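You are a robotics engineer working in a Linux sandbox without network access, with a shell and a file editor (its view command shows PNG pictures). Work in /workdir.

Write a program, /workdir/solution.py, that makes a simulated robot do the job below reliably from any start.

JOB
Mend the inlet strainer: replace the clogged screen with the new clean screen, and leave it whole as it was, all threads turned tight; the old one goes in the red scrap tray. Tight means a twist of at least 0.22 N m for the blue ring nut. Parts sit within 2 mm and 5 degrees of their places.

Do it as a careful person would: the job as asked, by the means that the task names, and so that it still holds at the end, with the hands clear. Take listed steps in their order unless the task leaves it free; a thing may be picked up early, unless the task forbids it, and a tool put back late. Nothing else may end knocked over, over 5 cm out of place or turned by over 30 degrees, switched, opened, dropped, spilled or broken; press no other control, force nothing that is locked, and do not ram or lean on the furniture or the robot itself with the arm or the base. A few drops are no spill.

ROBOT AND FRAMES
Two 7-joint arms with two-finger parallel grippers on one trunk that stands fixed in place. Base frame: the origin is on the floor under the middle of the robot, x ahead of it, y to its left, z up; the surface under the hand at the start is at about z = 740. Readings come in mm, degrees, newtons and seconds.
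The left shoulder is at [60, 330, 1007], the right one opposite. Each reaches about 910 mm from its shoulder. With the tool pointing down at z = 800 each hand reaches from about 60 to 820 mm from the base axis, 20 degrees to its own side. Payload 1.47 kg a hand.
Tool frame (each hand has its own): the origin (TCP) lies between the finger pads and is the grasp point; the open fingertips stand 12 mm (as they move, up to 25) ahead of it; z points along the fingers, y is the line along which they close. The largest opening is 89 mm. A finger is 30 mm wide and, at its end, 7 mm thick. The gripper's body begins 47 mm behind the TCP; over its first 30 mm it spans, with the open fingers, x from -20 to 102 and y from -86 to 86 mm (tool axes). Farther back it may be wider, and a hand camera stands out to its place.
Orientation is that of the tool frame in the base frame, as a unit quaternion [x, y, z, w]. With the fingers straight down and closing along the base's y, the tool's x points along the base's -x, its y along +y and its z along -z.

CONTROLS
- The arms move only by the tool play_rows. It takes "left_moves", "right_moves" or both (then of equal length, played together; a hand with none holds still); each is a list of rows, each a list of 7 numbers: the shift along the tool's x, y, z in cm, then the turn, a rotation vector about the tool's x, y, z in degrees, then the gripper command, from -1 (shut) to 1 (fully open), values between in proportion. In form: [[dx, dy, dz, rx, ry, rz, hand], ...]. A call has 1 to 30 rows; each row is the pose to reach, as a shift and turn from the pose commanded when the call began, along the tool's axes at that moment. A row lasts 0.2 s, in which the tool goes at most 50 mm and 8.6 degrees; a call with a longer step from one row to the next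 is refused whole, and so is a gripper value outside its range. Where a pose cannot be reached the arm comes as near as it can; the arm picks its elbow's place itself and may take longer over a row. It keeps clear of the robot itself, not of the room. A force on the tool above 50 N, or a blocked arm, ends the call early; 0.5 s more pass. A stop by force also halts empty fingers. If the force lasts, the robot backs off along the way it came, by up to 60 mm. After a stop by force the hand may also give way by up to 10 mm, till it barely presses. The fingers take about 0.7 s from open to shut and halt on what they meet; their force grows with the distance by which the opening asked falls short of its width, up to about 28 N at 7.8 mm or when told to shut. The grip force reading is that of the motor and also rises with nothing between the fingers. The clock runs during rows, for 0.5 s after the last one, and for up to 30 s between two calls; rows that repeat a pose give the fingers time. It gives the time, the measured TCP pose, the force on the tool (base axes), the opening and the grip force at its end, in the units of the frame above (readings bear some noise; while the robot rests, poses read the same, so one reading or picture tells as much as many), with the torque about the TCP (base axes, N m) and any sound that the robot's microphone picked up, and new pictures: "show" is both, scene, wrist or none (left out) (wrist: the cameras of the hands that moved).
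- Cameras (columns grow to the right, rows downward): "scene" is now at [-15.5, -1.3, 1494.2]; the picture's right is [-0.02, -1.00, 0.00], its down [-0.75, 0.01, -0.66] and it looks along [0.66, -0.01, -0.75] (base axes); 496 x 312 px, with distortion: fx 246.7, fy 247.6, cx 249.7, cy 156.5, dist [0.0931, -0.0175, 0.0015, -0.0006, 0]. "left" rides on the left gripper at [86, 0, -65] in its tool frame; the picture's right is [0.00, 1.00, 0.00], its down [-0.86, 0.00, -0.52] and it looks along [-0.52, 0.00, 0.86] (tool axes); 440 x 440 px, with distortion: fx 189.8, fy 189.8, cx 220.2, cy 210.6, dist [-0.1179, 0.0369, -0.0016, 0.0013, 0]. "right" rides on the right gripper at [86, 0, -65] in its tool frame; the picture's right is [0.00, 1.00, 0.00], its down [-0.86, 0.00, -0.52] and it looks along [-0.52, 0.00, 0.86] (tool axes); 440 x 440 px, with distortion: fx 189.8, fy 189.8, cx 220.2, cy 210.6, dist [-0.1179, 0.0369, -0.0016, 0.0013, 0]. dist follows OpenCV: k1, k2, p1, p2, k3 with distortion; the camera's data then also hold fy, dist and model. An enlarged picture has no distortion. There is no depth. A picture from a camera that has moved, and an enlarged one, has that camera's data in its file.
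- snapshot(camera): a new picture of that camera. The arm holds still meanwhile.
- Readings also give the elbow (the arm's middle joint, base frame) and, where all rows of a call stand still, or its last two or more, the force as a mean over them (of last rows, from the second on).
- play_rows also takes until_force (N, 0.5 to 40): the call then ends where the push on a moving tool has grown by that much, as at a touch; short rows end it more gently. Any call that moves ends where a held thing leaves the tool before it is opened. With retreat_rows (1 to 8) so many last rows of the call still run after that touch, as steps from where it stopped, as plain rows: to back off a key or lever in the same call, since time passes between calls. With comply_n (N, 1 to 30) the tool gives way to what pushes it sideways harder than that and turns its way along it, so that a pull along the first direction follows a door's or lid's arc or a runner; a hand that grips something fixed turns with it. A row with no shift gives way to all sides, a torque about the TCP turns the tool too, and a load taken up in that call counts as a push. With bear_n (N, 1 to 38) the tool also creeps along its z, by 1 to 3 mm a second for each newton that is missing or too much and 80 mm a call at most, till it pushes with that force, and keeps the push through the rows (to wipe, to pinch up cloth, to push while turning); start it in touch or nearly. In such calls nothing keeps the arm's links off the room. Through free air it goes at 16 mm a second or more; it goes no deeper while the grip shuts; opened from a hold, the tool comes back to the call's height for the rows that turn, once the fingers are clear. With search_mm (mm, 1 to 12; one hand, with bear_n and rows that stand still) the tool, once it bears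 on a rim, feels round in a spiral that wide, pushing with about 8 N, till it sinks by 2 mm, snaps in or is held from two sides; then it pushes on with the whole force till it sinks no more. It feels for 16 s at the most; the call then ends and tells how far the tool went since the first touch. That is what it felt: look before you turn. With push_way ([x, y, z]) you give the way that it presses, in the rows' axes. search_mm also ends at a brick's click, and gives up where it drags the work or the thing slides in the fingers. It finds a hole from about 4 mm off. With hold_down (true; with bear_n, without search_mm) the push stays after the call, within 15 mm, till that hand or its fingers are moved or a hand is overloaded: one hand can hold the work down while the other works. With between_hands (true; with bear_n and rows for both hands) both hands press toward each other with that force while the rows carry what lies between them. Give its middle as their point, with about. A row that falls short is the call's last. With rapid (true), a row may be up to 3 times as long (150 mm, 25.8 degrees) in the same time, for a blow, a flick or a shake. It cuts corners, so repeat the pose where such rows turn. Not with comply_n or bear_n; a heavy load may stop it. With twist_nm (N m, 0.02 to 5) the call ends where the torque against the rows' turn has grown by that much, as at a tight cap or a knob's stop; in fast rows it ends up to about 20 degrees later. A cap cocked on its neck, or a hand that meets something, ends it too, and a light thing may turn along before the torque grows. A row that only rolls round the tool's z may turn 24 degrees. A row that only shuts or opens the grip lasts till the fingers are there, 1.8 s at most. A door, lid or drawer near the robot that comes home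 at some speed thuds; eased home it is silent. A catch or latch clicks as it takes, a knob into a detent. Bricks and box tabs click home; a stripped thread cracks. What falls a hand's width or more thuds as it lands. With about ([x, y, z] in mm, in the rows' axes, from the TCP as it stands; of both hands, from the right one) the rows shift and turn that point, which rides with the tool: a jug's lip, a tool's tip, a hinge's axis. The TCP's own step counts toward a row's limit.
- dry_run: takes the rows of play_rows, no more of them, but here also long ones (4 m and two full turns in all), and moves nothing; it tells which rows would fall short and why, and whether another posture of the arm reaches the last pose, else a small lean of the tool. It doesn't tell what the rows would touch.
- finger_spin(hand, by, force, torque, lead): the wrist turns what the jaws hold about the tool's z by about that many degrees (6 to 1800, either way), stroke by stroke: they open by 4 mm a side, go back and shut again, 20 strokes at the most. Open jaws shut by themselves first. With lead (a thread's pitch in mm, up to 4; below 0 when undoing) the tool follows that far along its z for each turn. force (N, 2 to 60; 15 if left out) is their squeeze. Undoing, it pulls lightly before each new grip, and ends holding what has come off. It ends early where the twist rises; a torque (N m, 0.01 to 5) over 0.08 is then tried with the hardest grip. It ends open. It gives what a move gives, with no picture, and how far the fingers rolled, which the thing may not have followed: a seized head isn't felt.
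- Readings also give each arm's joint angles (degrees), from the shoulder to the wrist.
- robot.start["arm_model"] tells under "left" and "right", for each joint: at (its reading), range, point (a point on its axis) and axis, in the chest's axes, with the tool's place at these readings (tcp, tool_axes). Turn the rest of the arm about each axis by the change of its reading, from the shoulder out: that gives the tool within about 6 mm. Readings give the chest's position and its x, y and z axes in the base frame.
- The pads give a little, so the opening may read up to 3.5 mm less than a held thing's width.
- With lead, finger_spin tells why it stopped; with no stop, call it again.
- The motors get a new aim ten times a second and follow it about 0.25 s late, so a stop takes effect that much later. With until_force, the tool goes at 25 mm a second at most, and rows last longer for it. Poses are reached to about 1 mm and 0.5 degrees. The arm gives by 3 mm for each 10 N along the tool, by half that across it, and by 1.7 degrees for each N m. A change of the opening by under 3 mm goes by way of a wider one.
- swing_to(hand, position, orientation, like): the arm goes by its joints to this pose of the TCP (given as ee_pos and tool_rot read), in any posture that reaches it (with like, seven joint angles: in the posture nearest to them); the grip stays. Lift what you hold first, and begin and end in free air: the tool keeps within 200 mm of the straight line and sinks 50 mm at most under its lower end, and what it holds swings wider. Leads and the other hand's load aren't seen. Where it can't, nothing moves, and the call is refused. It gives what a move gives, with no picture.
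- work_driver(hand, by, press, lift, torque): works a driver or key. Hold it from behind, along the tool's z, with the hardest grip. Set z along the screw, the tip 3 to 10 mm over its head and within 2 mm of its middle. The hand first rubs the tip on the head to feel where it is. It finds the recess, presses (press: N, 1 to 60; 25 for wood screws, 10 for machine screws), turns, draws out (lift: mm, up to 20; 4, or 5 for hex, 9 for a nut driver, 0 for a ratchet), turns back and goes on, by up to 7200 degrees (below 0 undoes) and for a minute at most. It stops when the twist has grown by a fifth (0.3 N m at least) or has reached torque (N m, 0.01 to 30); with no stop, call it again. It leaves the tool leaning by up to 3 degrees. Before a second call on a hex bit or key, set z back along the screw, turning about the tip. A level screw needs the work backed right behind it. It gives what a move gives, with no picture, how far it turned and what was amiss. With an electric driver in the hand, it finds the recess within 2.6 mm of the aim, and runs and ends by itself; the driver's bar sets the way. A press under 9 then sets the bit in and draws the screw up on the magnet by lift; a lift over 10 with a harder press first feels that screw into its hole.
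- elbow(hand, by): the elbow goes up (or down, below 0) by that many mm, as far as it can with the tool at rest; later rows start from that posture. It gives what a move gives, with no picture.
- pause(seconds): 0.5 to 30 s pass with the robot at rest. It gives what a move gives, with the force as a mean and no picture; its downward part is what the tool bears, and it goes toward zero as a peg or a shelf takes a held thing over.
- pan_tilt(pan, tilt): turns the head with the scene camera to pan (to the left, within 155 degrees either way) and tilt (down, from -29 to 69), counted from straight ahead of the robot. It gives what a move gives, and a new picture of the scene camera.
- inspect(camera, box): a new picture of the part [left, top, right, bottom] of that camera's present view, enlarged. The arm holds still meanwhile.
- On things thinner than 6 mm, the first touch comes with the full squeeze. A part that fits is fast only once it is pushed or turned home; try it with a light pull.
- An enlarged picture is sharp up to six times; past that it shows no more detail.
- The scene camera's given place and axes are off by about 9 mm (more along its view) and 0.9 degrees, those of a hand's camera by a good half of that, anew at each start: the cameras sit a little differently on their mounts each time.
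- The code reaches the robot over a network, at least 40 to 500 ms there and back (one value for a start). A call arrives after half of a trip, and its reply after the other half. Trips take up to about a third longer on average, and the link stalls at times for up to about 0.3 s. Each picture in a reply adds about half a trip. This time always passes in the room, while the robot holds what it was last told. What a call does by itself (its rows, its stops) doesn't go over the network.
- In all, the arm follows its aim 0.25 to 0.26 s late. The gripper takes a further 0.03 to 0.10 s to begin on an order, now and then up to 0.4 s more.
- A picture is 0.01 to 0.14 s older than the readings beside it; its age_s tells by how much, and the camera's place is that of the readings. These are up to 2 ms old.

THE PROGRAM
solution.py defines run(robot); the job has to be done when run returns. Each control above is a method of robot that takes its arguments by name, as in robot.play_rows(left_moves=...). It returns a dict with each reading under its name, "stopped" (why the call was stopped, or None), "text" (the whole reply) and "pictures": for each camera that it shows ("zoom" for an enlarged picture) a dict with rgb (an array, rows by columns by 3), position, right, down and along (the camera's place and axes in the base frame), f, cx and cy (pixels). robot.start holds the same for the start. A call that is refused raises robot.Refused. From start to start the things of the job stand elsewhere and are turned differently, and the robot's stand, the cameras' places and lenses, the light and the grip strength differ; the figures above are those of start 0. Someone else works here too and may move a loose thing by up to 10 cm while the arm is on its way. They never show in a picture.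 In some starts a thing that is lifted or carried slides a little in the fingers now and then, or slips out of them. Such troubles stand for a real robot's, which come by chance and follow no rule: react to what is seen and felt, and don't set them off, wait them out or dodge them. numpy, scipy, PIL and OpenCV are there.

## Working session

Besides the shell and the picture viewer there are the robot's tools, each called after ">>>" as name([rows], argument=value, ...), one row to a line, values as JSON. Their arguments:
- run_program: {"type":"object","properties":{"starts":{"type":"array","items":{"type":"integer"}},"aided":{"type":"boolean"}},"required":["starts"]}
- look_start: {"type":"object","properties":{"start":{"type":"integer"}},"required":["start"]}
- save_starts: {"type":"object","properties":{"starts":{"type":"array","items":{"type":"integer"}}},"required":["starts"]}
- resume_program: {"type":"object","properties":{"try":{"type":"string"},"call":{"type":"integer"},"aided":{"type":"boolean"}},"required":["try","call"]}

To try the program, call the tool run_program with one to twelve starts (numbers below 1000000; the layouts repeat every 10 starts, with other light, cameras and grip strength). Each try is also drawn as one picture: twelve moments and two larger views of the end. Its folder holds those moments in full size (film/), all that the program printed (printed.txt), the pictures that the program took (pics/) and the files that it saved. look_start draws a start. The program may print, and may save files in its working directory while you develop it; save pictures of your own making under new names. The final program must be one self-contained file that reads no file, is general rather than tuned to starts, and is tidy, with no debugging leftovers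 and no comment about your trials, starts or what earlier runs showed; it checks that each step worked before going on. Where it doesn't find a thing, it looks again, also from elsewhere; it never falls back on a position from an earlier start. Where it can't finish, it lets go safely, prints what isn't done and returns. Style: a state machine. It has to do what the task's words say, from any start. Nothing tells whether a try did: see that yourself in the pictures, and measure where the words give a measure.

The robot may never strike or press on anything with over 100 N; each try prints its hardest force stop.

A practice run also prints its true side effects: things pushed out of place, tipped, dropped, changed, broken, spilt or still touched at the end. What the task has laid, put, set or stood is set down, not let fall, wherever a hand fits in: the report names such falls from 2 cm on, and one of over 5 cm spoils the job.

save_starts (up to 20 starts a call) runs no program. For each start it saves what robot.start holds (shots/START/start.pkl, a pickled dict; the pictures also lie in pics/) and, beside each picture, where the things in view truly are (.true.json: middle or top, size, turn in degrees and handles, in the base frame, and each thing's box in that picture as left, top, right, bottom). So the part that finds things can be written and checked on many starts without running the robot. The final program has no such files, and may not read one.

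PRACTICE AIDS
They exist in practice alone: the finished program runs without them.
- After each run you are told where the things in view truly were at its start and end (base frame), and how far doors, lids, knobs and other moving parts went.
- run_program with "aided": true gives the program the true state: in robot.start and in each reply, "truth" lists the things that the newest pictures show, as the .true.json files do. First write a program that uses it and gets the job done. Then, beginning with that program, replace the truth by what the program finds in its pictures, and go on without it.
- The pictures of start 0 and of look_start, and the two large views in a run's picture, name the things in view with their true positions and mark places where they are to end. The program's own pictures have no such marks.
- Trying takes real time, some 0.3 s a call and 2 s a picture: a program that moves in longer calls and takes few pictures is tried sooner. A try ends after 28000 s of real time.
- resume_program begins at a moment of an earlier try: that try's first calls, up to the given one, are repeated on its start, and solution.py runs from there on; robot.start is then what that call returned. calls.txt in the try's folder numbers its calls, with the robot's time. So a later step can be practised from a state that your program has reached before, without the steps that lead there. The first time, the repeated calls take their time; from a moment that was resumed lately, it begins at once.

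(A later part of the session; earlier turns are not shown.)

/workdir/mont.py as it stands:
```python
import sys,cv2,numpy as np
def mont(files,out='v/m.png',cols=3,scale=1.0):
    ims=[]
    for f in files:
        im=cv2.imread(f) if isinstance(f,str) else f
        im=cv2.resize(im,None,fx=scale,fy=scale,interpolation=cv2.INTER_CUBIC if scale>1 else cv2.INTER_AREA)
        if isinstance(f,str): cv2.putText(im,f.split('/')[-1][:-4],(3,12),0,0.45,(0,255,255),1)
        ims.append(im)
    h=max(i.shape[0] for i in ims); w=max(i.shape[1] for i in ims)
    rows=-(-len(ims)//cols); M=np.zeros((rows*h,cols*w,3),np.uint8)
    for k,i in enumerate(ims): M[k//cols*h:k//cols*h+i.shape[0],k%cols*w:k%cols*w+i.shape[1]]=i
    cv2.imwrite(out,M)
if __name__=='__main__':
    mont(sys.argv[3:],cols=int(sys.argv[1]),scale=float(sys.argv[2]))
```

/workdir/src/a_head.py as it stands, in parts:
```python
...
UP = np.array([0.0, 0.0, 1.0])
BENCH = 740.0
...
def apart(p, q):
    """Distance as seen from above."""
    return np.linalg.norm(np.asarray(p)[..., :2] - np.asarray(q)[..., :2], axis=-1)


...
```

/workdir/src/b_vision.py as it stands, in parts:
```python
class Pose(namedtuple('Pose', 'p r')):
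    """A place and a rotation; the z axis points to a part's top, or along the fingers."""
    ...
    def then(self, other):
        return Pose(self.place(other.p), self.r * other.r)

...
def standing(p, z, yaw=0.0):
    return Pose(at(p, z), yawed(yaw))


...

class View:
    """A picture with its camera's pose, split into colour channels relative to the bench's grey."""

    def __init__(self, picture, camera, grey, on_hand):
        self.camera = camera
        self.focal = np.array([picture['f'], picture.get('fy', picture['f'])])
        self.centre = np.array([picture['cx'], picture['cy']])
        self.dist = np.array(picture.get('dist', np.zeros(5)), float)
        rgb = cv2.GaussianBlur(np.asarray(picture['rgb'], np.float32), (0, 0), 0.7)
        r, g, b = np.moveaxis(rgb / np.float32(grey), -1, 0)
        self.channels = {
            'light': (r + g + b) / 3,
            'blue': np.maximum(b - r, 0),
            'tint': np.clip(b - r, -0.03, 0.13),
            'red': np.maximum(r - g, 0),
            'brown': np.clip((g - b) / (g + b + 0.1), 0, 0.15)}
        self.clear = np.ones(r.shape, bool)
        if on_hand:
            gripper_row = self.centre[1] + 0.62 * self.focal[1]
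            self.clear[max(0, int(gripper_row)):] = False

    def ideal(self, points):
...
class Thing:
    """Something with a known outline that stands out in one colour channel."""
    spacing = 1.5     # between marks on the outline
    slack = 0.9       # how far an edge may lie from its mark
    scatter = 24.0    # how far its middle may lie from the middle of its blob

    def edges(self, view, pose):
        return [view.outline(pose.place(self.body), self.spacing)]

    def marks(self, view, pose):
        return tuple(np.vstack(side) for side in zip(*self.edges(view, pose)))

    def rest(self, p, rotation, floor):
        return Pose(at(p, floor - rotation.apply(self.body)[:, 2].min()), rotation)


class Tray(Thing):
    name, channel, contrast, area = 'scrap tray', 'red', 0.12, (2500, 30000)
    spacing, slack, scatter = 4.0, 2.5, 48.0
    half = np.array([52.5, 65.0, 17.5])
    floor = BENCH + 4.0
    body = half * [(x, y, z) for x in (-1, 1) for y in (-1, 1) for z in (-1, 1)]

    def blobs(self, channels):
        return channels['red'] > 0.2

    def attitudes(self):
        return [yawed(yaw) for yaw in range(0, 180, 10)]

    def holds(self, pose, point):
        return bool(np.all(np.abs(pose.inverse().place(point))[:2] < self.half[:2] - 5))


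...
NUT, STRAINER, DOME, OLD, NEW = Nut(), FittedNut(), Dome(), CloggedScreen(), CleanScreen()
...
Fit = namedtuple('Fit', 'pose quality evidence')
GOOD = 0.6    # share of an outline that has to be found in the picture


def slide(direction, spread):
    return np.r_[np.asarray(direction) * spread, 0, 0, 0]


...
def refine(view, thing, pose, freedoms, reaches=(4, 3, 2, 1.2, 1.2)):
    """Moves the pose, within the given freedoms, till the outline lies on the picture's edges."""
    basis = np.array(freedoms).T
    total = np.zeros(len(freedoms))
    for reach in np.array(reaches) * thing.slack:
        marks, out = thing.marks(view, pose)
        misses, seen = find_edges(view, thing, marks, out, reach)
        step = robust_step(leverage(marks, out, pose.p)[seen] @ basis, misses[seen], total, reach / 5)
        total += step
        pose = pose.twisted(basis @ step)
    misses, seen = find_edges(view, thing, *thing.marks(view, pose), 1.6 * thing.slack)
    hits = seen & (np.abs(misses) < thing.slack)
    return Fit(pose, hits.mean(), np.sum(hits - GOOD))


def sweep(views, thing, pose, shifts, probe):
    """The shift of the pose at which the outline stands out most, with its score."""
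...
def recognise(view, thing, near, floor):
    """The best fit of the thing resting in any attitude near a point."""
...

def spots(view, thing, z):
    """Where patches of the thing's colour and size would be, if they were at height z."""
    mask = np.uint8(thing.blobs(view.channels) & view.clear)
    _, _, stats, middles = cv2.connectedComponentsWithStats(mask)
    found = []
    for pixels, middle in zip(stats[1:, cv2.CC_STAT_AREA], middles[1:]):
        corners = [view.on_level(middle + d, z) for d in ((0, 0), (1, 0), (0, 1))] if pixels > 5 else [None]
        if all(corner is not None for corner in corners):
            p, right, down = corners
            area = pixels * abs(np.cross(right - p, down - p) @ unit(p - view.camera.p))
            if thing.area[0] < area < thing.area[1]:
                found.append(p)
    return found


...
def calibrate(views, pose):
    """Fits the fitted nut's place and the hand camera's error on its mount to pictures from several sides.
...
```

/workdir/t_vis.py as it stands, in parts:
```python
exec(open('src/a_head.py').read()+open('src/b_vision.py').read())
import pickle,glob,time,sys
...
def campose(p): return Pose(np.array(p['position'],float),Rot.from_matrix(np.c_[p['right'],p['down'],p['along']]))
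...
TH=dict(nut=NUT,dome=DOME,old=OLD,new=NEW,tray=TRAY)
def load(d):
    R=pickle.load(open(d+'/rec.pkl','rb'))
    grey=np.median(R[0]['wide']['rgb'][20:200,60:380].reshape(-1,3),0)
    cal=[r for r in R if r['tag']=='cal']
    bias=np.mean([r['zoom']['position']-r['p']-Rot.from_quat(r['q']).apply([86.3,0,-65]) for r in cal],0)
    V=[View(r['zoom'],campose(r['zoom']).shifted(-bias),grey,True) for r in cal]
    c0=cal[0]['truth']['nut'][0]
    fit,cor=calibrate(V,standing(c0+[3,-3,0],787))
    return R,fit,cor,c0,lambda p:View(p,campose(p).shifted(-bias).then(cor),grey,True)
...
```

View /workdir/v/m.png

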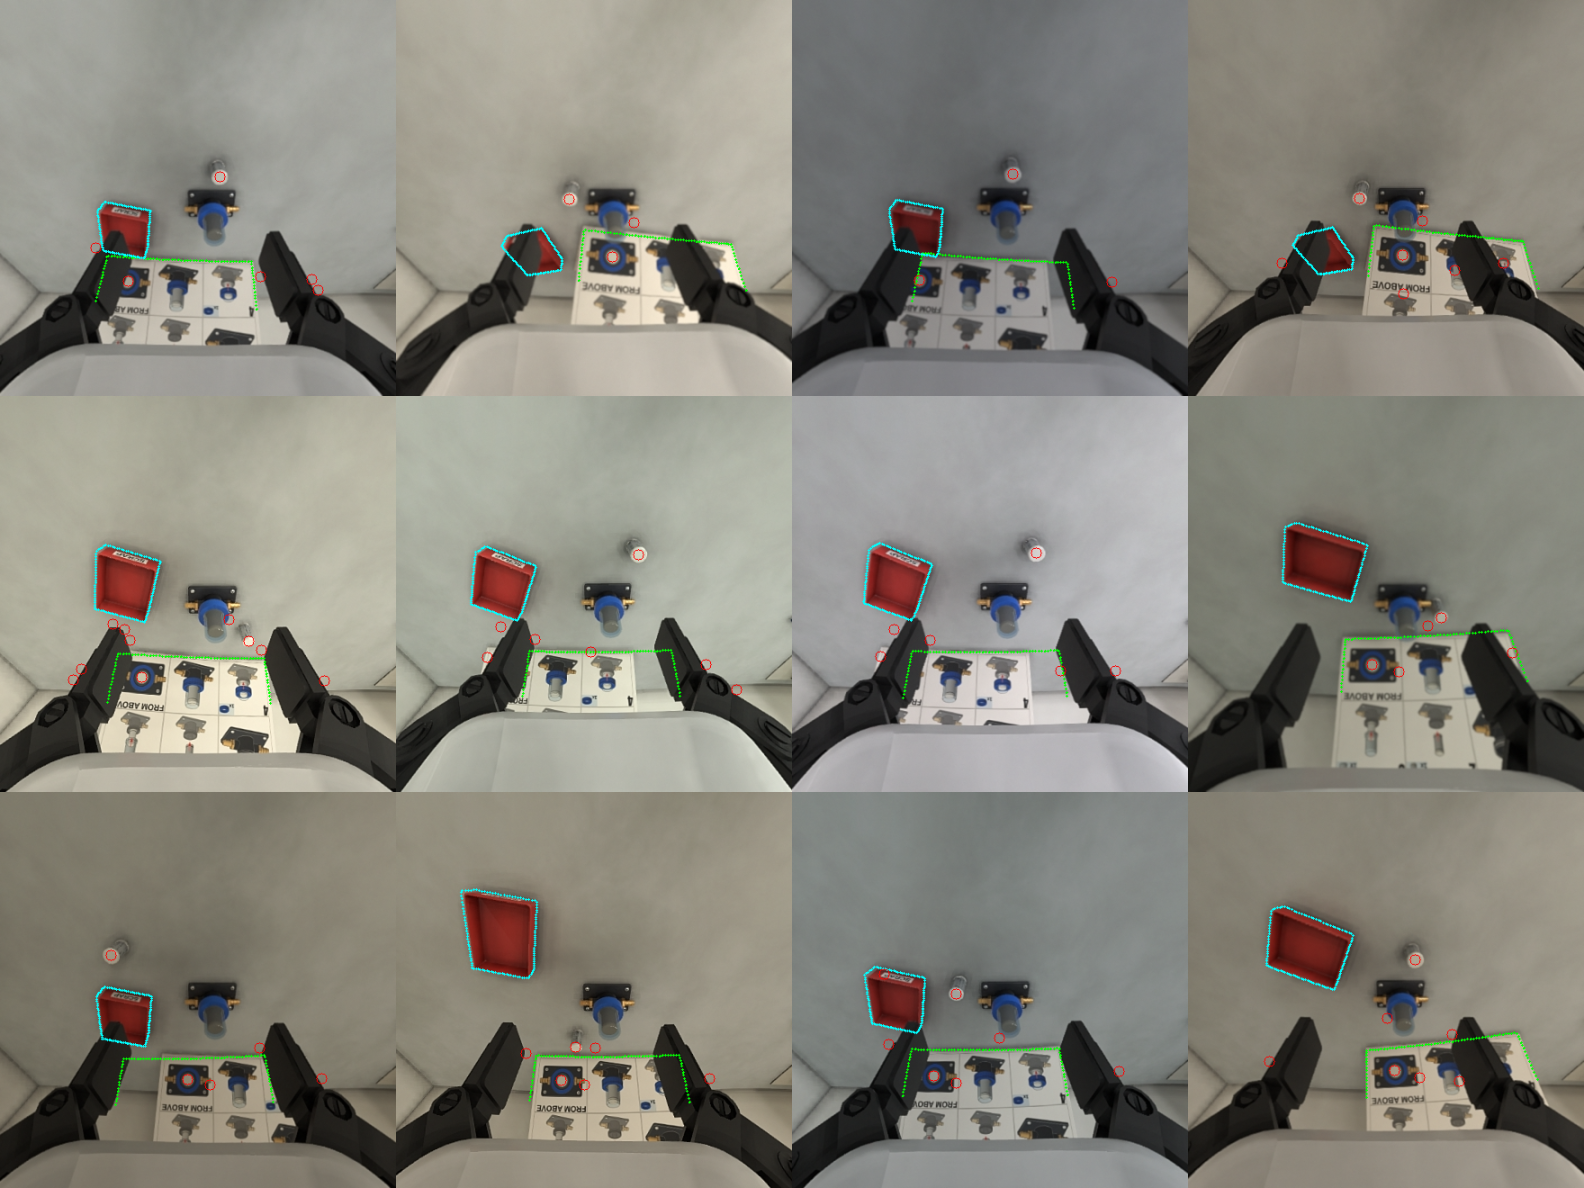

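```bash
cd /workdir && cp -r src src_old && python3 - <<'E'
s=open('src/b_vision.py').read()
s=s.replace('''    def __init__(self, picture, camera, grey, on_hand):''','''    def __init__(self, picture, camera, grey, hidden_from=BODY_SHOWS):''')
s=s.replace('''        if on_hand:
            gripper_row = self.centre[1] + 0.62 * self.focal[1]
            self.clear[max(0, int(gripper_row)):] = False
''','''        self.clear[max(0, int(self.centre[1] + hidden_from * self.focal[1])):] = False
''')
s=s.replace('''class View:''','''FINGERS_SHOW, BODY_SHOWS = 0.18, 0.62    # focal lengths below the middle of the hand camera's picture


class View:''')
s=s.replace('''    scatter = 24.0    # how far its middle may lie from the middle of its blob
''','''    scatter = 24.0    # how far its middle may lie from the middle of its blob
    good = 0.62       # share of its outline that has to be found in the picture
''')
s=s.replace("spacing, slack, scatter = 4.0, 2.5, 48.0","spacing, slack, scatter, good = 4.0, 2.5, 48.0, 0.45")
s=s.replace("GOOD = 0.6    # share of an outline that has to be found in the picture\n","").replace("np.sum(hits - GOOD)","np.sum(hits - thing.good)")
s=s.replace('''def spots(view''','''def recognise_fitted(view, part, strainer):
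    """The best fit of a part on the strainer's axis, at its seat or higher."""
    shape = STRAINER if part is NUT else part
    heights = np.arange(-2.0, part.clears + part.half - part.seat + 2)
    _, pose = sweep([view], shape, standing(strainer, BENCH + part.seat), heights[:, None] * UP, 1.0)
    return refine(view, shape, pose, [slide(UP, 5), slide([1, 0, 0], 0.1), slide([0, 1, 0], 0.1)], (2, 1.2, 1.2))


def spots(view''')
open('src/b_vision.py','w').write(s)
s=open('t_vis.py').read().replace(",grey,True)",",grey)"); open('t_vis.py','w').write(s)
E
cat > t_v2.py <<'E'
from t_vis import *
from collections import defaultdict
S=defaultdict(list)
for d in sorted(glob.glob('runs/009_*')+glob.glob('runs/010_*')):
    R=pickle.load(open(d+'/rec.pkl','rb'))
    grey=np.median(R[0]['wide']['rgb'][20:200,60:380].reshape(-1,3),0)
    cam=lambda r: Pose(r['p']+Rot.from_quat(r['q']).apply([86,0,-65]),campose(r['zoom']).r)
    cal=[r for r in R if r['tag']=='cal']; c0=cal[0]['truth']['nut'][0]
    fit,cor=calibrate([View(r['zoom'],cam(r),grey) for r in cal],standing(c0+[3,-3,0],787)); S['cal'].append(np.r_[fit.pose.p-c0,fit.quality])
    for r in R:
        n,*k=r['tag'].split()
        if n=='done': n,k='nut',['seated']
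        if not k: continue
        v=View(r['zoom'],cam(r).then(cor),grey); c=r['truth'][n][0]
        if k[0]=='seated':
            for m in ('nut','dome','old','new'):
                f=recognise_fitted(v,TH[m],fit.pose.p); S[r['tag']+' as '+m].append(np.r_[f.pose.p-r['truth'][m][0] if m==n else [0,0,0],f.quality])
            f=recognise(v,TH[n],c,740); S[r['tag']+' bench'].append(np.r_[0,0,0,f.quality])
        if k[0]=='near' and apart(c,r['p'])<20:
            f=recognise(v,TH[n],c,740); S[r['tag']].append(np.r_[f.pose.p-c,f.quality])
np.set_printoptions(precision=2)
for k,v in S.items():
    v=np.array(v); print(k,len(v),'mean',v.mean(0)[:3],'sd',v.std(0)[:3],'q',round(v[:,3].min(),2),round(v[:,3].max(),2))
E
python3 t_v2.py
```

```text
cal 16 mean [ 0.08 -0.04  0.  ] sd [0.21 0.13 0.  ] q 0.99 1.0
old seated as nut 12 mean [0. 0. 0.] sd [0. 0. 0.] q 0.0 0.01
old seated as dome 12 mean [0. 0. 0.] sd [0. 0. 0.] q 0.07 0.27
old seated as old 12 mean [ 0.16 -0.06 -0.23] sd [0.21 0.12 0.72] q 0.96 1.0
old seated as new 12 mean [0. 0. 0.] sd [0. 0. 0.] q 0.68 0.8
old seated bench 12 mean [0. 0. 0.] sd [0. 0. 0.] q 0.32 0.39
new near 11 mean [0.08 0.16 0.  ] sd [0.44 0.31 0.  ] q 0.77 0.98
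new seated as nut 11 mean [0. 0. 0.] sd [0. 0. 0.] q 0.0 0.0
new seated as dome 11 mean [0. 0. 0.] sd [0. 0. 0.] q 0.07 0.12
new seated as old 11 mean [0. 0. 0.] sd [0. 0. 0.] q 0.0 0.02
new seated as new 11 mean [-0.15  0.17  0.42] sd [0.51 0.4  0.72] q 0.59 0.96
new seated bench 11 mean [0. 0. 0.] sd [0. 0. 0.] q 0.43 0.54
dome near 11 mean [-0.07 -0.03  0.  ] sd [0.48 0.5  0.  ] q 0.99 1.0
dome seated as nut 11 mean [0. 0. 0.] sd [0. 0. 0.] q 0.0 0.0
dome seated as dome 11 mean [-0.2  -0.14  0.42] sd [0.46 0.43 0.43] q 0.75 1.0
dome seated as old 11 mean [0. 0. 0.] sd [0. 0. 0.] q 0.0 0.0
dome seated as new 11 mean [0. 0. 0.] sd [0. 0. 0.] q 0.9 1.0
dome seated bench 11 mean [0. 0. 0.] sd [0. 0. 0.] q 0.36 0.47
nut near 11 mean [ 0.07 -0.1   0.  ] sd [0.45 0.32 0.  ] q 0.99 0.99
done as nut 11 mean [ 0.1  -0.1   0.22] sd [0.22 0.13 0.39] q 1.0 1.0
done as dome 11 mean [0. 0. 0.] sd [0. 0. 0.] q 0.22 0.42
done as old 11 mean [0. 0. 0.] sd [0. 0. 0.] q 0.0 0.0
done as new 11 mean [0. 0. 0.] sd [0. 0. 0.] q 0.57 0.65
done bench 11 mean [0. 0. 0.] sd [0. 0. 0.] q 0.17 0.31
```

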